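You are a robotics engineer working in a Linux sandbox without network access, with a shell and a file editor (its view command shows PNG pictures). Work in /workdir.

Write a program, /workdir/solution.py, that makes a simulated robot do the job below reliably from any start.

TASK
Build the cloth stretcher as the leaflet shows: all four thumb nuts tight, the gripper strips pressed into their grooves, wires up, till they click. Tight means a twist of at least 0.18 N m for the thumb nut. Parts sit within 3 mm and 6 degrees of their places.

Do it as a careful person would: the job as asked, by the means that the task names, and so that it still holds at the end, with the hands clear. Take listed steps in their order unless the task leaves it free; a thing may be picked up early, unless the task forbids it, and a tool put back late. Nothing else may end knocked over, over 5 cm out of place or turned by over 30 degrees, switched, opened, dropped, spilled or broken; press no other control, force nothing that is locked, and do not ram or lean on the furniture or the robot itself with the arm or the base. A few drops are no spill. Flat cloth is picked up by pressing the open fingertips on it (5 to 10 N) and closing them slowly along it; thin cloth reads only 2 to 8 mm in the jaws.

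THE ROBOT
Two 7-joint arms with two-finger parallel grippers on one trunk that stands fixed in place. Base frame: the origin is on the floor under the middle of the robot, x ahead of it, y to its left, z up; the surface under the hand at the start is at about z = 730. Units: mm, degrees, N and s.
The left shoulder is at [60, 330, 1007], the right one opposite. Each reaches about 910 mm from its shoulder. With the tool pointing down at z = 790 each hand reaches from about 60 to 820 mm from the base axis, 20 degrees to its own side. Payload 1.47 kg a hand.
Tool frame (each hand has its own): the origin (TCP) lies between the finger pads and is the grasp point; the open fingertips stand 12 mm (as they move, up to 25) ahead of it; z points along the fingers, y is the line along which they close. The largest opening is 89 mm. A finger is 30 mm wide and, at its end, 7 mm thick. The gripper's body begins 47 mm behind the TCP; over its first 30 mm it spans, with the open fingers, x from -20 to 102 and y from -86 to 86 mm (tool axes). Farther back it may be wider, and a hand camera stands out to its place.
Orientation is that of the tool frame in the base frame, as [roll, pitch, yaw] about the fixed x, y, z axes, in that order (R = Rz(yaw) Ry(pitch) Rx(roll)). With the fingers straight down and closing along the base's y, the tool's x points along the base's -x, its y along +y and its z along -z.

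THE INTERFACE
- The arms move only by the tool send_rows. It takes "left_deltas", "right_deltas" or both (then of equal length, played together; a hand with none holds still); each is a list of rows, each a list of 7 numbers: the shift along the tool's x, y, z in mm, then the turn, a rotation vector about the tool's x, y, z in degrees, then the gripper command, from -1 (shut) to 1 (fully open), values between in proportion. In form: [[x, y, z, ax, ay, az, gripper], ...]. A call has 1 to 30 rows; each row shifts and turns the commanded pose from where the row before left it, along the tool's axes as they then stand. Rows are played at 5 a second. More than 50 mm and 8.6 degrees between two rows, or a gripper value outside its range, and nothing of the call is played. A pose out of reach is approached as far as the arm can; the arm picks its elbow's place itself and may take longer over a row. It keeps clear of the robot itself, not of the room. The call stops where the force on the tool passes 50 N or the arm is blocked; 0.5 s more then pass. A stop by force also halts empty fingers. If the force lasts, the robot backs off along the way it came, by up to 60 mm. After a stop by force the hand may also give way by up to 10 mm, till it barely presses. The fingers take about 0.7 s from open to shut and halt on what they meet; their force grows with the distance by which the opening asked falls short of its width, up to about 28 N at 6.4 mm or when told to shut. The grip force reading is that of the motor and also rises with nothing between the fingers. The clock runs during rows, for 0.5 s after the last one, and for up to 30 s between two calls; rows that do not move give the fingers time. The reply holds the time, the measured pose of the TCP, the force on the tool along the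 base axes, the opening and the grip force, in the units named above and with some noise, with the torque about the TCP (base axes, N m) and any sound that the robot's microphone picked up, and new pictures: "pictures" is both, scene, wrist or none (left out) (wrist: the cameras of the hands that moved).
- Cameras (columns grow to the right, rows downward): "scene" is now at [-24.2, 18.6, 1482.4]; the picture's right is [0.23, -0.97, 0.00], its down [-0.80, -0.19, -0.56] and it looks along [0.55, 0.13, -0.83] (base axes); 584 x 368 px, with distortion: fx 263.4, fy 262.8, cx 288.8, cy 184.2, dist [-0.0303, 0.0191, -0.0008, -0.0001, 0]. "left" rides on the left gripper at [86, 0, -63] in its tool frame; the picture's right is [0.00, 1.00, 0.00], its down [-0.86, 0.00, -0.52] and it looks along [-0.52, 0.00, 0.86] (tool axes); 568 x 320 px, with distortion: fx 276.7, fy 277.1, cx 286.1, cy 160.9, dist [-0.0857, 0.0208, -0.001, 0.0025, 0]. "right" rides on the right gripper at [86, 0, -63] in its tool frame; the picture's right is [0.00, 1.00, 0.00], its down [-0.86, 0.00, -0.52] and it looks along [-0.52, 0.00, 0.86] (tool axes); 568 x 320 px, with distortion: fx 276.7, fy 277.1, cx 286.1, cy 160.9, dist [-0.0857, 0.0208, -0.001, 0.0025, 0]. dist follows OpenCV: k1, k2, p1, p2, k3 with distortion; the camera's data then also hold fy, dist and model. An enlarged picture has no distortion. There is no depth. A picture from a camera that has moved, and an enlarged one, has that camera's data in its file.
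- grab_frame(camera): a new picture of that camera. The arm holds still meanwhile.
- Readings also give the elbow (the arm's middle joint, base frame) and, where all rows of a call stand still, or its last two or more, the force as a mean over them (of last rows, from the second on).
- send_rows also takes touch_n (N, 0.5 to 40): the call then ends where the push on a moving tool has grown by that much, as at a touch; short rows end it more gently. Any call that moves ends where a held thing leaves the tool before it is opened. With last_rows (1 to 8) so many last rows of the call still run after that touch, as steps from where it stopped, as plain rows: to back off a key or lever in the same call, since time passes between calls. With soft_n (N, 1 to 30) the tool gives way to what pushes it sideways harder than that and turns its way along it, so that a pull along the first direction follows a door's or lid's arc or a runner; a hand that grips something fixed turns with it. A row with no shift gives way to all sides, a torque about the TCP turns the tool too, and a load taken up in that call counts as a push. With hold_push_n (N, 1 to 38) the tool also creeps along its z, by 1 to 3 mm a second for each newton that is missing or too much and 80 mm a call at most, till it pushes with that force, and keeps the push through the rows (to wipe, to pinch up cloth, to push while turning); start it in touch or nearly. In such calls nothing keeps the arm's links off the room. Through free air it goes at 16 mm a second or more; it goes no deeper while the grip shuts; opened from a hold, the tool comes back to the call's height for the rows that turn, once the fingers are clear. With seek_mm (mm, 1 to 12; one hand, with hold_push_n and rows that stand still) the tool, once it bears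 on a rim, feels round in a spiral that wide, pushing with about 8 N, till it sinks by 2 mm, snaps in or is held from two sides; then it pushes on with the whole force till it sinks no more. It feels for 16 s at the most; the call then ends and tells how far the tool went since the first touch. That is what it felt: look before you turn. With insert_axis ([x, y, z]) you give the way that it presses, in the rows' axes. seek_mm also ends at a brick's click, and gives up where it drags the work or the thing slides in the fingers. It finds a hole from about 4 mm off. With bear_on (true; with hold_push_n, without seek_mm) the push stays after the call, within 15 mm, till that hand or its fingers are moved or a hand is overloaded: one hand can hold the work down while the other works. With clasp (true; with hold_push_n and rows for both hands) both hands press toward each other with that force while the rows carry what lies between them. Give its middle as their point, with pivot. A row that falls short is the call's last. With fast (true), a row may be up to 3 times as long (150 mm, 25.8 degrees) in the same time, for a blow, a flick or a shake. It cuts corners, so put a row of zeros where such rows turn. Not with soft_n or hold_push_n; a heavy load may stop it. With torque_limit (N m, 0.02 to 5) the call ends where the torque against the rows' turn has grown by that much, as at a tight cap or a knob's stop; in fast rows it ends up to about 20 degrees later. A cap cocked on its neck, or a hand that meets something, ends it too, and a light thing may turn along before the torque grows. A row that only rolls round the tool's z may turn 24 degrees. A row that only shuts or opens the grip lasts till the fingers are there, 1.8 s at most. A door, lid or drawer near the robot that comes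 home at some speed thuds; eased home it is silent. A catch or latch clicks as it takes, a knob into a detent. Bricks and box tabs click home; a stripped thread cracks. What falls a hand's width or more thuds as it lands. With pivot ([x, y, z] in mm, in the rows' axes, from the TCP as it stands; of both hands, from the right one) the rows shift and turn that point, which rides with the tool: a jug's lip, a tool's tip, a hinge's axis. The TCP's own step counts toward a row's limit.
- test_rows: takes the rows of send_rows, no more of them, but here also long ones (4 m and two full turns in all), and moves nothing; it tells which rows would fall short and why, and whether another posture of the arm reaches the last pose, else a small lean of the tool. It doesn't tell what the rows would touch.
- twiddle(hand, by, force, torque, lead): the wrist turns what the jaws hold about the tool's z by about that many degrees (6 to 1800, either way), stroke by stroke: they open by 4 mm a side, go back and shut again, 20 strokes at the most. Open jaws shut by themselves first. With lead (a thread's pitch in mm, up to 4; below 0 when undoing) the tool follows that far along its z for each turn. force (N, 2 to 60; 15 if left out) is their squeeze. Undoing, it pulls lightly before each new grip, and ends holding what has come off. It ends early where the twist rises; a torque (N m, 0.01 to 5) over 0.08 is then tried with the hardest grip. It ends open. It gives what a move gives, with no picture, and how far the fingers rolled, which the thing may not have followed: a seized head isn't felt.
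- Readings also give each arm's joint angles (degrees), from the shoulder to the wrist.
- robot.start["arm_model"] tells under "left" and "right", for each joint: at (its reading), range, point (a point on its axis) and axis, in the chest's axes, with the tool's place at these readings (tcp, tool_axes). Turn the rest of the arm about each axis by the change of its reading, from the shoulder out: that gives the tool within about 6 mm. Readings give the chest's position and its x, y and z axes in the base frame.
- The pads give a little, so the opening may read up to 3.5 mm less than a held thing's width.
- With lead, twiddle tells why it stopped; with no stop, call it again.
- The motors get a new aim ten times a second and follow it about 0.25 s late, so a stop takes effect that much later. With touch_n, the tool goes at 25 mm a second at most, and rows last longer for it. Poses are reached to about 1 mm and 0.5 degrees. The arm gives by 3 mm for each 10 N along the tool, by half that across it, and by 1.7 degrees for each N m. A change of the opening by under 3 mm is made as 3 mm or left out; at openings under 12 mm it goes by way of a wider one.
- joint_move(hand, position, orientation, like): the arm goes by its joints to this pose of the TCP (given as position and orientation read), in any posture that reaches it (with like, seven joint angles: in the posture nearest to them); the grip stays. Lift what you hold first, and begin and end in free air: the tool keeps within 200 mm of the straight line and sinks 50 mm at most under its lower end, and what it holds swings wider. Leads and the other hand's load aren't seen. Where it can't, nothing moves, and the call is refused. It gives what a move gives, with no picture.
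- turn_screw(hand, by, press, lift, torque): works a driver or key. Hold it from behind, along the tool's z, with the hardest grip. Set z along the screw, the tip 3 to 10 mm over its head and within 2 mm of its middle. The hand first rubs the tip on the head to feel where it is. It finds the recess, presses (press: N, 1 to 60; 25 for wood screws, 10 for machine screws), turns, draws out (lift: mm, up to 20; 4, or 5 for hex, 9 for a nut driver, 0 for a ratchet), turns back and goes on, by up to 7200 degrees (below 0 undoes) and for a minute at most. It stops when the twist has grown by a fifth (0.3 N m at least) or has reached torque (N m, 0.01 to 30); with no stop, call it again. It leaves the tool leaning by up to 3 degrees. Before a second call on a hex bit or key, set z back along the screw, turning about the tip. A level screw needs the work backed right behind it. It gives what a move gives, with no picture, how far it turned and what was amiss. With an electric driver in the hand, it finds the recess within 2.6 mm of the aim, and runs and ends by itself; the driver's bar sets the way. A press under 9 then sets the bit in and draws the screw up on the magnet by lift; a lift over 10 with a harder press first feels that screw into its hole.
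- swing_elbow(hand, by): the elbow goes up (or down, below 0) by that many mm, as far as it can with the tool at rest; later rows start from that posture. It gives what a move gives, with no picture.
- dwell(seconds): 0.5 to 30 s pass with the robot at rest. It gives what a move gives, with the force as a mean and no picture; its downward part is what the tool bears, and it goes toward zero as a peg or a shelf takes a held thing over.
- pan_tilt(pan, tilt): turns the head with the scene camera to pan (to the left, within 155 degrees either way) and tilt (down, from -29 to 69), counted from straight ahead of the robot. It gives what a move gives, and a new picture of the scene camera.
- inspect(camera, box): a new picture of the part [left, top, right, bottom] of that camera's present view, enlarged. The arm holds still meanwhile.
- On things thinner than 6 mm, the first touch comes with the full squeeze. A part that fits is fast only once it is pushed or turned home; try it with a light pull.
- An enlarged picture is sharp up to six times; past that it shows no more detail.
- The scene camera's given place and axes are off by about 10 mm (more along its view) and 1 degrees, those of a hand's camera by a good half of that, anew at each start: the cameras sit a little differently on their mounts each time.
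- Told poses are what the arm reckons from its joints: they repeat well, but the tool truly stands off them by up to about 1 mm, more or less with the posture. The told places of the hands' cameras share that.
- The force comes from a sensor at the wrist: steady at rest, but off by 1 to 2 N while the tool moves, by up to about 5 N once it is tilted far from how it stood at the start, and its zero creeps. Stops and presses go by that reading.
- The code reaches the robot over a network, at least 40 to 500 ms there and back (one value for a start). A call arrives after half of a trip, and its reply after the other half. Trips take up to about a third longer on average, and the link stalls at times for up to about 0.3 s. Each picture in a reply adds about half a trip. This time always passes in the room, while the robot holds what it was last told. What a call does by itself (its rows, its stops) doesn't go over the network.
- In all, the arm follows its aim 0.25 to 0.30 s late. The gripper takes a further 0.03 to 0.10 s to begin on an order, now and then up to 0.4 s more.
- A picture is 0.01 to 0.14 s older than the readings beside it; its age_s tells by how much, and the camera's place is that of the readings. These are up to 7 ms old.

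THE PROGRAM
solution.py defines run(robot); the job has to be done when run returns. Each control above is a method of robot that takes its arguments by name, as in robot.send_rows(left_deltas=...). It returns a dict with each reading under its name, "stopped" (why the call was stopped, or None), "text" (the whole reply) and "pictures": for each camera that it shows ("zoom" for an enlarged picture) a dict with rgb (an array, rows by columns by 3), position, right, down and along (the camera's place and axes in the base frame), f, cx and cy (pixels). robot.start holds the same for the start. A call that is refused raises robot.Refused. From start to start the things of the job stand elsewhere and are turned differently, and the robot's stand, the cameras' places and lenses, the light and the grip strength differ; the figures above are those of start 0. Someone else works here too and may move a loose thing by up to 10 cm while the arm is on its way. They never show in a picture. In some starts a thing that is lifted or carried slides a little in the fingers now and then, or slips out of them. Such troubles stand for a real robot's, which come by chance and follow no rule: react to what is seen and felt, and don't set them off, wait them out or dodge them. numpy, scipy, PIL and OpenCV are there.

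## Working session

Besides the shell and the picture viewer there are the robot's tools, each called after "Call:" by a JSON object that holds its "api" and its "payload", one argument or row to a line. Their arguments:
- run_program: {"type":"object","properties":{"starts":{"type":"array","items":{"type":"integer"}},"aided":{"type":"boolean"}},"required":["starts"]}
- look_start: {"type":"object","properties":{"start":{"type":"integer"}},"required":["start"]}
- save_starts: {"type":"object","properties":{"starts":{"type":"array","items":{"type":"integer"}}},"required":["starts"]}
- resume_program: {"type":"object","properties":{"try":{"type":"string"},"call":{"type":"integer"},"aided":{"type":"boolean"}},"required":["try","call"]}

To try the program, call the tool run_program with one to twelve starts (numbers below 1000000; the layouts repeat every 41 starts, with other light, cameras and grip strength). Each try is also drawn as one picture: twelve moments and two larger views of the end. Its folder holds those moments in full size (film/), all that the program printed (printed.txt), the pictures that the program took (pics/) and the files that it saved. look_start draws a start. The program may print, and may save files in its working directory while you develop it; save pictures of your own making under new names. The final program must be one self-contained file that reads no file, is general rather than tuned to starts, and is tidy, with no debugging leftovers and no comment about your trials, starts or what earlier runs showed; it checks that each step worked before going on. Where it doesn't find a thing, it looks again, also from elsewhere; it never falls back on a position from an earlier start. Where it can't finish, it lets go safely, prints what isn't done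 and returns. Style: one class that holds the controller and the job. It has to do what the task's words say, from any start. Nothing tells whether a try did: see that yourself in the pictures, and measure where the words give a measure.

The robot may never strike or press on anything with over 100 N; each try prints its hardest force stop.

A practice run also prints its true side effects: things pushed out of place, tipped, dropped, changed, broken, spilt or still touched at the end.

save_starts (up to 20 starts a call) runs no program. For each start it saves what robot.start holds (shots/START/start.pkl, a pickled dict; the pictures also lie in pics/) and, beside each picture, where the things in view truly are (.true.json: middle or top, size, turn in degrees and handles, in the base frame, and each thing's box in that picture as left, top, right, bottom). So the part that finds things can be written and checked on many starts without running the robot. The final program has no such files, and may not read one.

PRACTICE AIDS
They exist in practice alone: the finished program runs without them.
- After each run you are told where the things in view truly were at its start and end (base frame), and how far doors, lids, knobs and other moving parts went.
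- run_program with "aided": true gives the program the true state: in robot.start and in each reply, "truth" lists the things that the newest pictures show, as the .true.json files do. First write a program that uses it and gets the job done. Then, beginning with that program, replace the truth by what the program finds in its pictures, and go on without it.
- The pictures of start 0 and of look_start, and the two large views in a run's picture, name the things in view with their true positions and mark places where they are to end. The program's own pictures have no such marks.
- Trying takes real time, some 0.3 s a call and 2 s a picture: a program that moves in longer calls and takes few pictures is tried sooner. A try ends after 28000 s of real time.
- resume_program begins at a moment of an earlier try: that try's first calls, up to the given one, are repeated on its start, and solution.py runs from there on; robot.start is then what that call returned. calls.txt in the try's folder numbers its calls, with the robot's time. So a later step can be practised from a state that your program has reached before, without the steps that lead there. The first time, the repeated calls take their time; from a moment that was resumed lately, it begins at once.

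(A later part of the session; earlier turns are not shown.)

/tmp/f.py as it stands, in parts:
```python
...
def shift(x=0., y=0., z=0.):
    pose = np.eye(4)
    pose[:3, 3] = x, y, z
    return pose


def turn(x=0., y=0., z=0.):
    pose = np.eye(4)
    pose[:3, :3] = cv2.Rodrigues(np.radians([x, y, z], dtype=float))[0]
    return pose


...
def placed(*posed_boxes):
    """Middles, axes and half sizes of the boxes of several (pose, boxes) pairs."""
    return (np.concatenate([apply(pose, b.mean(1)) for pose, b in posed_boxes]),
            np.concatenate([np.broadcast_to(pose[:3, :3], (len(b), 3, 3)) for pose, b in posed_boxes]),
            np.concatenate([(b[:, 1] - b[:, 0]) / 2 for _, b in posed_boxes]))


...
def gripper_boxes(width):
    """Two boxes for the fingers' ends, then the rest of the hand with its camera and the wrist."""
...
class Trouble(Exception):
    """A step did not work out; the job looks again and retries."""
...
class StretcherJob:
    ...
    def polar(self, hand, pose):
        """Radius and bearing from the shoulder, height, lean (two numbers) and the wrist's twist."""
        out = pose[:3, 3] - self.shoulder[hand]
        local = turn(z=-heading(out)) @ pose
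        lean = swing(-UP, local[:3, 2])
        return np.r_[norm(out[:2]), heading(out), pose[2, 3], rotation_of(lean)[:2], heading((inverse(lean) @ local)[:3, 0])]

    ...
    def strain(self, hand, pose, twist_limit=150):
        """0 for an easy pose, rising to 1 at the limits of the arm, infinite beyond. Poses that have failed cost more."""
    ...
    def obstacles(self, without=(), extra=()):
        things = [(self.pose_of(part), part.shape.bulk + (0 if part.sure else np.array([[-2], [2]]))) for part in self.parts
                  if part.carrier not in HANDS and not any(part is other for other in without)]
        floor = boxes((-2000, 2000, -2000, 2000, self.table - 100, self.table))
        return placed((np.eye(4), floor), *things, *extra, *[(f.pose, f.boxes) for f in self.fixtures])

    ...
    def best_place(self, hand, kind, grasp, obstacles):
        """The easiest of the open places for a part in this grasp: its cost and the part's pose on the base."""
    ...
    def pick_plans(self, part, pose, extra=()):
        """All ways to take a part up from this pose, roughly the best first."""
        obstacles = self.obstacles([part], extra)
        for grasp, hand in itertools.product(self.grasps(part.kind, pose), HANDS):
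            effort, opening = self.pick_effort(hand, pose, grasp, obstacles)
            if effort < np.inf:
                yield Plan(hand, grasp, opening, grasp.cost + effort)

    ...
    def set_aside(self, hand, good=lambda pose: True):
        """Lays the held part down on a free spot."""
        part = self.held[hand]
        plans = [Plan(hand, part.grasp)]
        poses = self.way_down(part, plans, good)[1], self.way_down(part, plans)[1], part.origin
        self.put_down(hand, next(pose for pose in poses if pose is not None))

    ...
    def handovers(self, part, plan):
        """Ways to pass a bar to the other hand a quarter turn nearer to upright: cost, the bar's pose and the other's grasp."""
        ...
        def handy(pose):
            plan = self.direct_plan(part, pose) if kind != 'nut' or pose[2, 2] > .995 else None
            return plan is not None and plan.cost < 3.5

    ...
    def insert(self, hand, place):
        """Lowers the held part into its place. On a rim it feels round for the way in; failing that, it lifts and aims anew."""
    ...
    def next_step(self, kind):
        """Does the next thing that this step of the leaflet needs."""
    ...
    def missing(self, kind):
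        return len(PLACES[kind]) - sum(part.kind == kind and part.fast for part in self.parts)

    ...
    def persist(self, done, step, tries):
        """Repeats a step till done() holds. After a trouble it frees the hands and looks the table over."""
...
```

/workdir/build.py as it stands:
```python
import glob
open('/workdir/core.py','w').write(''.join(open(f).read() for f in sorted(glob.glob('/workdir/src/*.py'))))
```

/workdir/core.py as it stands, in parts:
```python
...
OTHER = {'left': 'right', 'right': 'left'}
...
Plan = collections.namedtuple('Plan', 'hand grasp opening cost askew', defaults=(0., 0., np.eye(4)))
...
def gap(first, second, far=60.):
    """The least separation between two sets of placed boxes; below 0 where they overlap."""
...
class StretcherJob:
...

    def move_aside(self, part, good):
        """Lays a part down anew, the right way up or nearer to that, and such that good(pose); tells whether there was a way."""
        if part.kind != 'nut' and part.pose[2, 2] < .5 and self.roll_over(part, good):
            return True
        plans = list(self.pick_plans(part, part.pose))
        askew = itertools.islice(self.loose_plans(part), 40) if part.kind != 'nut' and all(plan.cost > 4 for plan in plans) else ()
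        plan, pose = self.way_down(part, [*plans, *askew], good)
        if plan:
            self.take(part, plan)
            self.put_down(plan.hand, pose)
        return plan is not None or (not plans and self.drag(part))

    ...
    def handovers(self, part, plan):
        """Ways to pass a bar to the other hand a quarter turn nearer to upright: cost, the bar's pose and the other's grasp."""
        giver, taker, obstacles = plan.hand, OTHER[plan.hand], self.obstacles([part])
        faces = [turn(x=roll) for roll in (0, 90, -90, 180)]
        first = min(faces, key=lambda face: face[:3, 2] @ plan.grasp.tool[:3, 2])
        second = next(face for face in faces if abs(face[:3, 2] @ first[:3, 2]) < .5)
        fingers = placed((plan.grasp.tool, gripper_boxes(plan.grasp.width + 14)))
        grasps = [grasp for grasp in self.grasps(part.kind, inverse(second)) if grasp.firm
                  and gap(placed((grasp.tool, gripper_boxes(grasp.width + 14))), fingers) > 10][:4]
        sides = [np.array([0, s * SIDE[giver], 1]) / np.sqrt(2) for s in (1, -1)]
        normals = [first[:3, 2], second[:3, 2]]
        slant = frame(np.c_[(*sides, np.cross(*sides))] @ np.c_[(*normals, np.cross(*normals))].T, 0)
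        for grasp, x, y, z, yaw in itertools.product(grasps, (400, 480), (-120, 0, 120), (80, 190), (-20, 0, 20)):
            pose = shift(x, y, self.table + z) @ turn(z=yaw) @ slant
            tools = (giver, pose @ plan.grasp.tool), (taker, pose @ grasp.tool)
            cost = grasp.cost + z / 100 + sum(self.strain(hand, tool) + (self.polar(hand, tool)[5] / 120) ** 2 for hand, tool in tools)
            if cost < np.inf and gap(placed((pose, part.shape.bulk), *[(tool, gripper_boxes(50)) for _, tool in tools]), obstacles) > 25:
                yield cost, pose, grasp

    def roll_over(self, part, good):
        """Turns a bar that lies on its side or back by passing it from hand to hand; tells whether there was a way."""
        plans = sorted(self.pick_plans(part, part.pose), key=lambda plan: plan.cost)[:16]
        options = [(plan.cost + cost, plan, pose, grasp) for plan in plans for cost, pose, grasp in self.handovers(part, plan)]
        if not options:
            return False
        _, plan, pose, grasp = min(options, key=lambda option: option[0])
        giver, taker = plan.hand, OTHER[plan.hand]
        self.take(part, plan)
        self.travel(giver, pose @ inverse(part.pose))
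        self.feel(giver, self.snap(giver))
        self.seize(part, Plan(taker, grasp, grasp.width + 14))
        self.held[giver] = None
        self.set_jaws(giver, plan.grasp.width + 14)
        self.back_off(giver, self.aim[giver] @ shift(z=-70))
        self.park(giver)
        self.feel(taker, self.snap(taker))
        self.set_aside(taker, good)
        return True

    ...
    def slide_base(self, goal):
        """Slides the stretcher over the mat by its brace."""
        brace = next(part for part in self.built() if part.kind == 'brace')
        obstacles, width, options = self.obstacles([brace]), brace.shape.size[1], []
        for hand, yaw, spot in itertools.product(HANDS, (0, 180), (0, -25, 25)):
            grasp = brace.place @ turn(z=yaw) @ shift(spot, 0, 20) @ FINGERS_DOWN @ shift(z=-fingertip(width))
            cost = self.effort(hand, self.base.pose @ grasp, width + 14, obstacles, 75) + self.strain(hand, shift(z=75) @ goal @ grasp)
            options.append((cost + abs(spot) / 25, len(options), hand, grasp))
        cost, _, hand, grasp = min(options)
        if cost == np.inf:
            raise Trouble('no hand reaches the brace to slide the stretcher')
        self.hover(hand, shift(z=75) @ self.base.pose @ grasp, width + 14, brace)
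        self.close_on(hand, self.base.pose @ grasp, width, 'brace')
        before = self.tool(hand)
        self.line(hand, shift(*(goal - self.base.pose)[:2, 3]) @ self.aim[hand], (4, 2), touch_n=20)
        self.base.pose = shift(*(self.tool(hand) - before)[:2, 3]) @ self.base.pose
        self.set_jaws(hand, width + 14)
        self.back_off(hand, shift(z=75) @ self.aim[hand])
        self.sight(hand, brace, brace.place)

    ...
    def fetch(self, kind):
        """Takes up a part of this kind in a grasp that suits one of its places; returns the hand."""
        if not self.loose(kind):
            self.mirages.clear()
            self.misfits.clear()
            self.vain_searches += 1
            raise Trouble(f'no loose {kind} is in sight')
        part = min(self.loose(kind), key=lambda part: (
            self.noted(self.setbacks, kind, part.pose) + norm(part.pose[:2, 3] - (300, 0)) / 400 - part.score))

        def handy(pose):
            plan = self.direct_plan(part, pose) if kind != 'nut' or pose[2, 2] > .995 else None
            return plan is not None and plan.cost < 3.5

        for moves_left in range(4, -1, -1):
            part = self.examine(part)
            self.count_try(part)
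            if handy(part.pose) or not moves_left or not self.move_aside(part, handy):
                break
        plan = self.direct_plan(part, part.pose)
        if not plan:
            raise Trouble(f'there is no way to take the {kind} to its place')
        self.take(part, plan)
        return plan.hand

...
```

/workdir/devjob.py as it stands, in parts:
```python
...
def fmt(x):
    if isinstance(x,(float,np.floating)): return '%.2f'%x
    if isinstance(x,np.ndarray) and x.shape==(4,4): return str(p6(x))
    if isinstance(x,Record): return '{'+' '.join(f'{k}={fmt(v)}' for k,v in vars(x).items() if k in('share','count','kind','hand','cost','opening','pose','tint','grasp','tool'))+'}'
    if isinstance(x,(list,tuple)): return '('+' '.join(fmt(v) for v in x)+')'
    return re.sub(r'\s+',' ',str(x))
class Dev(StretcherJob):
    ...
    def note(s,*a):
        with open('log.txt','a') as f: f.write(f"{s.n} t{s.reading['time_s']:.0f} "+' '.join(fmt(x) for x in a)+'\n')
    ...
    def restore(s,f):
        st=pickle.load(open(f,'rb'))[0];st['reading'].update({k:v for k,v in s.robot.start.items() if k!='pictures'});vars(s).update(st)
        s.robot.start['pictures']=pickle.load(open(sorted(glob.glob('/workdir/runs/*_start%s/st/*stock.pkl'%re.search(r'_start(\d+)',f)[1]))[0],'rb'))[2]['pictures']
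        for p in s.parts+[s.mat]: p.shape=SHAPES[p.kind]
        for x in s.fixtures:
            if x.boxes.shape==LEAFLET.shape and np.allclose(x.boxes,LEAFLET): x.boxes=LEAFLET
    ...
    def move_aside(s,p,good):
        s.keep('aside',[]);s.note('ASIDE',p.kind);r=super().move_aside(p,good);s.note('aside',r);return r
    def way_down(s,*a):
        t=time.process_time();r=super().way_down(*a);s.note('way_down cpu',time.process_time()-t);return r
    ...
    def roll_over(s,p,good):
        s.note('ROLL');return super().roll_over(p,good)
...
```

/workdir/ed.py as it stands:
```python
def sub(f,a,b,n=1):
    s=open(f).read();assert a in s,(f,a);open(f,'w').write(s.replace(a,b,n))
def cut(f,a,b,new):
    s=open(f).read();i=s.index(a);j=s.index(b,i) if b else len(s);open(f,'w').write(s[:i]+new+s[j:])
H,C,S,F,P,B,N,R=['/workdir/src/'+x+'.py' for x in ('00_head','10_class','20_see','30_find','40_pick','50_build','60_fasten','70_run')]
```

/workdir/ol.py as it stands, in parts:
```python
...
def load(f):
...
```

```bash
cd /workdir; cat > e34.py <<'E'
from ed import *
sub(P,'''    def move_aside(self, part, good):
        """Lays a part down anew, the right way up or nearer to that, and such that good(pose); tells whether there was a way."""
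        if part.kind != 'nut' and part.pose[2, 2] < .5 and self.roll_over(part, good):
''','''    def move_aside(self, part, good, due=False):
        """Lays a part down anew, the right way up or nearer to that, and such that good(pose); tells whether there was a way."""
        if part.kind != 'nut' and part.pose[2, 2] < .5 and self.roll_over(part, good, due):
''')
sub(P,'''    def roll_over(self, part, good):
        """Turns a bar that lies on its side or back by passing it from hand to hand; tells whether there was a way."""
        plans = sorted(self.pick_plans(part, part.pose), key=lambda plan: plan.cost)[:16]
        options = [(plan.cost + cost, plan, pose, grasp) for plan in plans for cost, pose, grasp in self.handovers(part, plan)]
        if not options:
            return False
        _, plan, pose, grasp = min(options, key=lambda option: option[0])
        giver, taker = plan.hand, OTHER[plan.hand]
''','''    def roll_over(self, part, good, due):
        """Turns a bar that lies on its side or back by passing it from hand to hand; tells whether there was a way.

        The other hand lays it down, or keeps it if it is due and can go straight to its place.
        """
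        def keeps(hand, grasp):
            return due and self.best_place(hand, part.kind, grasp, self.obstacles([part]))[0] < 2.5

        plans = sorted(self.pick_plans(part, part.pose), key=lambda plan: plan.cost)[:16]
        options = [(plan.cost + cost, plan, pose, grasp) for plan in plans for cost, pose, grasp in self.handovers(part, plan)]
        for _, plan, pose, grasp in sorted(options, key=lambda option: option[0]):
            giver, taker = plan.hand, OTHER[plan.hand]
            if keeps(taker, grasp) or self.way_down(part, [Plan(taker, grasp)])[0]:
                break
        else:
            return False
''')
sub(P,'''        self.set_aside(taker, good)
        return True''','''        if not keeps(taker, part.grasp):
            self.set_aside(taker, good)
        return True''')
sub(P,'''        for grasp, x, y, z, yaw in itertools.product(grasps, (400, 480), (-120, 0, 120), (80, 190), (-20, 0, 20)):
            pose = shift(x, y, self.table + z) @ turn(z=yaw) @ slant
            tools = (giver, pose @ plan.grasp.tool), (taker, pose @ grasp.tool)
            cost = grasp.cost + z / 100 + sum(self.strain(hand, tool) + (self.polar(hand, tool)[5] / 120) ** 2 for hand, tool in tools)
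            if cost < np.inf and gap(placed((pose, part.shape.bulk), *[(tool, gripper_boxes(50)) for _, tool in tools]), obstacles) > 25:
                yield cost, pose, grasp
''','''        for grasp in grasps:
            meetings = []
            for x, y, z, yaw in itertools.product((400, 480), (-120, 0, 120), (80, 190), (-20, 0, 20)):
                pose = shift(x, y, self.table + z) @ turn(z=yaw) @ slant
                tools = (giver, pose @ plan.grasp.tool), (taker, pose @ grasp.tool)
                cost = z / 100 + sum(self.strain(hand, tool) + (self.polar(hand, tool)[5] / 120) ** 2 for hand, tool in tools)
                bodies = placed((pose, part.shape.bulk), *[(tool, gripper_boxes(50)) for _, tool in tools])
                if cost < np.inf and gap(bodies, obstacles) > 25:
                    meetings.append((grasp.cost + cost, pose, grasp))
            if meetings:
                yield min(meetings, key=lambda meeting: meeting[0])
''')
sub(B,'''            if handy(part.pose) or not moves_left or not self.move_aside(part, handy):
                break
''','''            if handy(part.pose) or not moves_left or not self.move_aside(part, handy, due=True):
                break
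            if part.carrier:
                return part.carrier
''')
sub(B,'''        if cost == np.inf:
            raise Trouble(f'the {kind} has slid too far in the fingers')
''','''        if cost == np.inf:
            raise Trouble(f'the {kind} reaches no place as it sits in the fingers')
''')
E
python e34.py; python build.py; cat devjob.py | sed -n 1,200p | grep -n "move_aside\|roll_over" -A6
```

```text
90:    def move_aside(s,p,good):
91:        s.keep('aside',[]);s.note('ASIDE',p.kind);r=super().move_aside(p,good);s.note('aside',r);return r
92-    def way_down(s,*a):
93-        t=time.process_time();r=super().way_down(*a);s.note('way_down cpu',time.process_time()-t);return r
94-    def drag(s,p):
95-        s.note('DRAG',p.kind);return super().drag(p)
96-    def sweep(s):
97-        if s.unseen(): s.note('SWEEP',s.unseen())
--
116:    def roll_over(s,p,good):
117:        s.note('ROLL');return super().roll_over(p,good)
118-    def add(s,kind):
119-        s.keep('add',[]);s.note('ADD',kind,'cpu',time.process_time(),'real',time.time()-s.t0);super().add(kind)
```

```bash
cd /workdir; sed -i 's/def move_aside(s,p,good):/def move_aside(s,p,good,due=False):/; s/super().move_aside(p,good);/super().move_aside(p,good,due);/; s/def roll_over(s,p,good):/def roll_over(s,p,good,due):/; s/super().roll_over(p,good)/super().roll_over(p,good,due)/' devjob.py
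cat > t71.py <<'E'
from ol import *
import time
j,V=load('runs/046_start290/st/0390_aside.pkl')
part=[p for p in j.parts if p.kind=='cross rail' and p.sure][-1]
print(fmt(part.pose))
class Done(Exception):pass
def take(part,plan): print('take',plan.hand,fmt(plan.grasp.tool)); raise Done
j.take=take
for due in (True,False):
    t=time.time()
    try: print(j.move_aside(part,lambda p:True,due))
    except Done: pass
    print(time.time()-t)
E
python t71.py 2>&1 | tail -30; grep -l ROLL runs/04[0-6]*/log.txt
```

```text
[781.74 397.28 755.24  81.84  44.38  44.39]
take left [-25.    9.9   9.   90.   -0.   -0. ]
3.5262553691864014
take left [-5.18 12.68  9.   89.64  9.42  9.42]
7.670462369918823
runs/041_start106/log.txt
runs/041_start126/log.txt
runs/041_start128/log.txt
runs/041_start132/log.txt
runs/043_start229/log.txt
runs/043_start249/log.txt
runs/044_start255/log.txt
runs/044_start257/log.txt
runs/044_start259/log.txt
runs/044_start260/log.txt
runs/045_start260/log.txt
runs/045_start270/log.txt
runs/046_start275/log.txt
runs/046_start290/log.txt
```

```bash
cd /workdir; cat sol_main.py; sed -n 1,60p devjob.py; sed -n 120,200p devjob.py; head -5 runs/046_start290/calls.txt; sed -n 384,392p runs/046_start290/calls.txt | cut -c1-200
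```

```text
import sys
sys.path.insert(0,'/workdir')
from devjob import *
def run(robot):
    j=Dev(robot)
    try:
        j.run();j.keep('end',[]);j.note('END','cpu',time.process_time(),'real',time.time()-j.t0)
    except Exception as e:
        j.note(traceback.format_exc());print('FAIL',e)
"""Development wrapper: logs, overlays and checkpoints."""
import glob,sys,os,time,pickle,re,traceback
sys.path.insert(0,'/workdir')
import core
from core import *
np.set_printoptions(precision=2,suppress=True,linewidth=190)
def p6(M): return np.r_[M[:3,3],rotation_of(M)]
def fmt(x):
    if isinstance(x,(float,np.floating)): return '%.2f'%x
    if isinstance(x,np.ndarray) and x.shape==(4,4): return str(p6(x))
    if isinstance(x,Record): return '{'+' '.join(f'{k}={fmt(v)}' for k,v in vars(x).items() if k in('share','count','kind','hand','cost','opening','pose','tint','grasp','tool'))+'}'
    if isinstance(x,(list,tuple)): return '('+' '.join(fmt(v) for v in x)+')'
    return re.sub(r'\s+',' ',str(x))
class Dev(StretcherJob):
    def __init__(s,robot):
        super().__init__(robot);s.n=0;s.t0=time.time();s.pics=0
    def note(s,*a):
        with open('log.txt','a') as f: f.write(f"{s.n} t{s.reading['time_s']:.0f} "+' '.join(fmt(x) for x in a)+'\n')
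    def call(s,c,**a):
        s.n+=1;r=super().call(c,**a)
        t=r.get('text','')
        extra=[l for l in t.split('\n') if not re.match(r'(time_s|left_|right_|chest|head pan|picture|left joints|right joints|$)',l)]
        if c not in('grab_frame','inspect','pan_tilt') and (extra or r.get('stopped')):
            s.note('  >',c,{k:v for k,v in a.items() if 'deltas' not in k and k!='orientation'},' | '.join(extra)[:400])
        return r
    def overlay(s,tag,views,parts):
        os.makedirs('ov',exist_ok=True)
        for k,v in enumerate(views):
            im=np.ascontiguousarray(v.picture['rgb'][...,::-1])
            for p in parts:
                P,_,cam=s.visible(v,p,s.bystanders(parts))
                for u in project(v.picture,apply(inverse(cam),P)): cv2.circle(im,tuple(int(a) for a in u*16),14,(0,0,255) if p.carrier in HANDS else(0,255,0),-1,cv2.LINE_AA,4)
            cv2.putText(im,f'{s.n} {tag}',(3,14),0,.5,(0,255,255),1);cv2.imwrite(f'ov/{s.n:04d}_{tag}_{k}.jpg',im,[cv2.IMWRITE_JPEG_QUALITY,92])
    def keep(s,tag,views):
        os.makedirs('st',exist_ok=True)
        V=[Record(**{k:({} if k=='cache' else x) for k,x in vars(v).items()}) for v in views]
        st={k:v for k,v in vars(s).items() if k not in('robot','lastviews','lastsnap')};st['reading']={k:v for k,v in s.reading.items() if k not in('pictures','truth')}
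        pickle.dump((st,V,s.robot.start if tag=='stock' else None),open(f'st/{s.n:04d}_{tag}.pkl','wb'))
    def restore(s,f):
        st=pickle.load(open(f,'rb'))[0];st['reading'].update({k:v for k,v in s.robot.start.items() if k!='pictures'});vars(s).update(st)
        s.robot.start['pictures']=pickle.load(open(sorted(glob.glob('/workdir/runs/*_start%s/st/*stock.pkl'%re.search(r'_start(\d+)',f)[1]))[0],'rb'))[2]['pictures']
        for p in s.parts+[s.mat]: p.shape=SHAPES[p.kind]
        for x in s.fixtures:
            if x.boxes.shape==LEAFLET.shape and np.allclose(x.boxes,LEAFLET): x.boxes=LEAFLET
    def take_stock(s,wide,views):
        s.keep('stock',[wide]+views);t=time.process_time();super().take_stock(wide,views)
        s.note('stock',time.process_time()-t,*[f"{p.kind[:2]}{np.round(apply(p.pose,p.shape.middle)[:2]).astype(int)}{p.score:.2f}{'e'*p.examined}" for p in s.loose()],len(s.fixtures));s.overlay('stock',views,s.loose())
    def pin_down(s,views,rough):
        s.rough=rough;p=super().pin_down(views,rough);s.note('identify',p,p.fit,'tilt',angle_between(p.pose[:3,2],UP));s.overlay('id',views,[p])
        s.keep('id',views)
        return p
    def take(s,part,plan):
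        s.note('take',part.kind,plan.hand,plan.grasp,plan.opening,float(plan.cost),p6(plan.askew)[3:].round());super().take(part,plan);s.note('taken w',s.width(plan.hand))
    def feel(s,hand,view):
        p=s.held[hand];b=p.pose;s.keep('feel',[view]);super().feel(hand,view);s.note('feel',s.fit([view],[p],[],(.5,))[0],'moved',np.r_[(p.pose-b)[:3,3],rotation_of(p.pose@inverse(b))]);s.overlay('feel',[view],[p])
    def locate_base(s,views,frames,without=None):
        b=s.base.pose;s.keep('base',views);s.lastviews=views
        try: super().locate_base(views,frames,without)
        except Trouble:
            s.overlay('basefail',views,s.built());raise
1 1.1 s send_rows
2 5.0 s joint_move
3 6.0 s send_rows
4 7.2 s send_rows
5 11.0 s joint_move
384 608.2 s inspect
385 611.3 s send_rows
386 611.6 s inspect
387 616.4 s send_rows
388 616.7 s inspect
389 619.8 s send_rows
390 620.1 s inspect
391 627.1 s send_rows
392 627.4 s grab_frame
```

```bash
cd /workdir; cat > solution.py <<'E'
import sys
sys.path.insert(0,'/workdir')
from devjob import *
def run(robot):
    j=Dev(robot)
    j.restore('/workdir/runs/046_start290/st/0386_add.pkl')
    try:
        j.persist(lambda: j.missing('cross rail')<=1, lambda: j.next_step('cross rail'), 10)
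        j.note('END','cpu',time.process_time(),'real',time.time()-j.t0)
    except Exception as e:
        j.note(traceback.format_exc());print('FAIL',e)
E
```

```text
(no output)
```

Call:
{"api": "resume_program", "payload": {
  "try": "046_start290",
  "call": 386
}}

```text
start 290: the program ran to its end; ended at 690 s after 50 calls; force stops 0; side effects: none; picture: runs/047_start290/film.png
truly, at the start (base frame, mm): side cheek middle [652.0, -138.0, 788.0], turned 0.0 degrees; side cheek middle [652.0, -192.0, 788.0], turned 0.0 degrees; brace middle [652.0, 211.0, 756.0], turned 0.0 degrees; cross rail middle [798.0, 417.0, 747.0], turned 64.0 degrees; cross rail middle [697.0, 368.0, 747.0], turned -90.0 degrees; side rail middle [622.0, 368.0, 747.0], turned -90.0 degrees; side rail middle [529.0, 390.0, 747.0], turned 88.0 degrees; thumb nut middle [460.0, -28.0, 737.0], turned 36.0 degrees; thumb nut middle [574.0, -332.0, 745.0], turned -10.0 degrees; thumb nut middle [557.0, -421.0, 742.0], turned 5.0 degrees; thumb nut middle [824.0, -116.0, 745.0], turned 97.0 degrees; gripper strip middle [740.0, -248.0, 746.0], turned 0.0 degrees; gripper strip middle [740.0, -298.0, 746.0], turned 0.0 degrees; gripper strip middle [484.0, -131.0, 746.0], turned 98.0 degrees; gripper strip middle [739.0, -406.0, 746.0], turned -138.0 degrees; stretcher base middle [662.0, 40.0, 747.0], turned -90.0 degrees
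truly, at the end (base frame, mm): side cheek middle [607.0, -71.0, 796.0], turned 0.0 degrees; side cheek middle [607.0, 129.0, 796.0], turned 0.0 degrees; brace middle [607.0, 30.0, 775.0], turned -90.0 degrees; cross rail middle [508.0, 30.0, 825.0], turned 90.0 degrees; cross rail middle [696.0, 369.0, 747.0], turned -90.0 degrees; side rail middle [622.0, 368.0, 747.0], turned -90.0 degrees; side rail middle [529.0, 390.0, 747.0], turned 88.0 degrees; thumb nut middle [553.0, -260.0, 745.0], turned -54.0 degrees; thumb nut middle [574.0, -332.0, 745.0], turned -10.0 degrees; thumb nut middle [557.0, -421.0, 742.0], turned 5.0 degrees; thumb nut middle [628.0, -135.0, 745.0], turned 7.0 degrees; gripper strip middle [740.0, -248.0, 746.0], turned 0.0 degrees; gripper strip middle [740.0, -298.0, 746.0], turned 0.0 degrees; gripper strip middle [503.0, -211.0, 746.0], turned -90.0 degrees; gripper strip middle [739.0, -406.0, 746.0], turned -138.0 degrees; stretcher base middle [607.0, 29.0, 747.0], turned -90.0 degrees
```

```bash
cd /workdir; cp sol_main.py solution.py; cut -c1-200 runs/047_start290/log.txt | head -30
```

```text
386 t612 room cpu 0.27
386 t612 ADD cross rail cpu 0.75 real 2670.44
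390 t619 identify {kind=cross rail pose=[781.88 397.78 755.43  81.84  44.37  44.37] tint=0.87} {share=0.93 count=454} tilt 90.00
390 t619 ASIDE cross rail
390 t619 ROLL
390 t619 take cross rail left {tool=[-25.    9.9   9.   90.   -0.   -0. ] cost=0.31} 32.00 1.63 [0. 0. 0.]
392 t626 seize {share=0.96 count=103} 1.00
398 t637 feel {share=1.00 count=34} moved [0.36 0.31 1.95 0.08 0.33 0.2 ]
398 t637 taken w 18.00
400 t641 feel {share=0.97 count=34} moved [-0. 0.05 0.01 0.01 0. 0. ]
402 t645 seize {share=0.96 count=215} 0.99
409 t657 feel {share=0.99 count=129} moved [-0.39 -0.3 -0.05 -0.08 0.05 -0.23]
409 t657 aside True
411 t661 feel {share=1.00 count=129} moved [-0.1 -0.04 -0.03 -0.02 0.04 0.03]
413 t667 watch [ 602.5 -13.64 1058.5 -23.67 2.23 44.66]
417 t667 sight {share=0.97 count=718} part [-0.2 -0.16 0.61 0.1 0.03 0.16] base [0.51 0.3 0.06] ends [[-0.54 1.44 40.1 ] [-0.55 0.28 41.06]] tilt 0.17 -0.27 sh 0.99 0.91 0.92 0.93
420 t675  > send_rows {'touch_n': 4} stopped in row 10 (right hand): the force on the tool changed by as much as was asked; the commanded pose now lies on the row's line, as far along as the tool got
420 t675 insert 0 25.49 [[ 0.82 0.43 22.74] [ 0.74 0.66 28.24]] [[-0.45 -0.3 ] [ 0.13 0.03]] [-1. -0.3 -0.1 0.05 0.07 0.02] aim
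424 t675 sight {share=0.97 count=706} part [ 0.06 -0.04 -0.1 0.22 0.03 0.02] base [-0.09 -0.1 -0.04] ends [[ 0.83 0.35 22.54] [ 0.75 0.68 28.29]] tilt 0.02 -0.46 sh 1.00 0.85 0.96 0.95
426 t683 insert 1 -0.02 [[ 0.55 -0.04 0.07] [ 0.55 0.64 -0.12]] [[ 0.25 -0.01] [ 0.5 -0.1 ]] [-1. -0.7 3.4 -0.22 0.1 0. ] push
430 t683 sight {share=0.95 count=642} part [-0.01 -0.05 -0.11 0.03 -0.02 0.04] base [0.03 0.06 0.03] ends [[ 0.54 0.19 0.08] [ 0.54 0.62 -0.19]] tilt 0.25 -0.38 sh 0.99 0.90 0.93 0.94
436 t688 sight {share=0.95 count=855} part [ 0.8 0.69 -0.12 -0.07 0.36 0.16] base [-0.02 0.12 -0.05] ends [[ 0.69 -1.08 -0. ] [ 0.69 -0.53 -0.23]] tilt -0.03 -0.35 sh 0.99 0.91 0.95 0.93 0.95
436 t688 confirm {share=0.95 count=855} [[ 0.69 -1.08 -0. ] [ 0.69 -0.53 -0.23]]
436 t688 END cpu 9.20 real 2734.21
```

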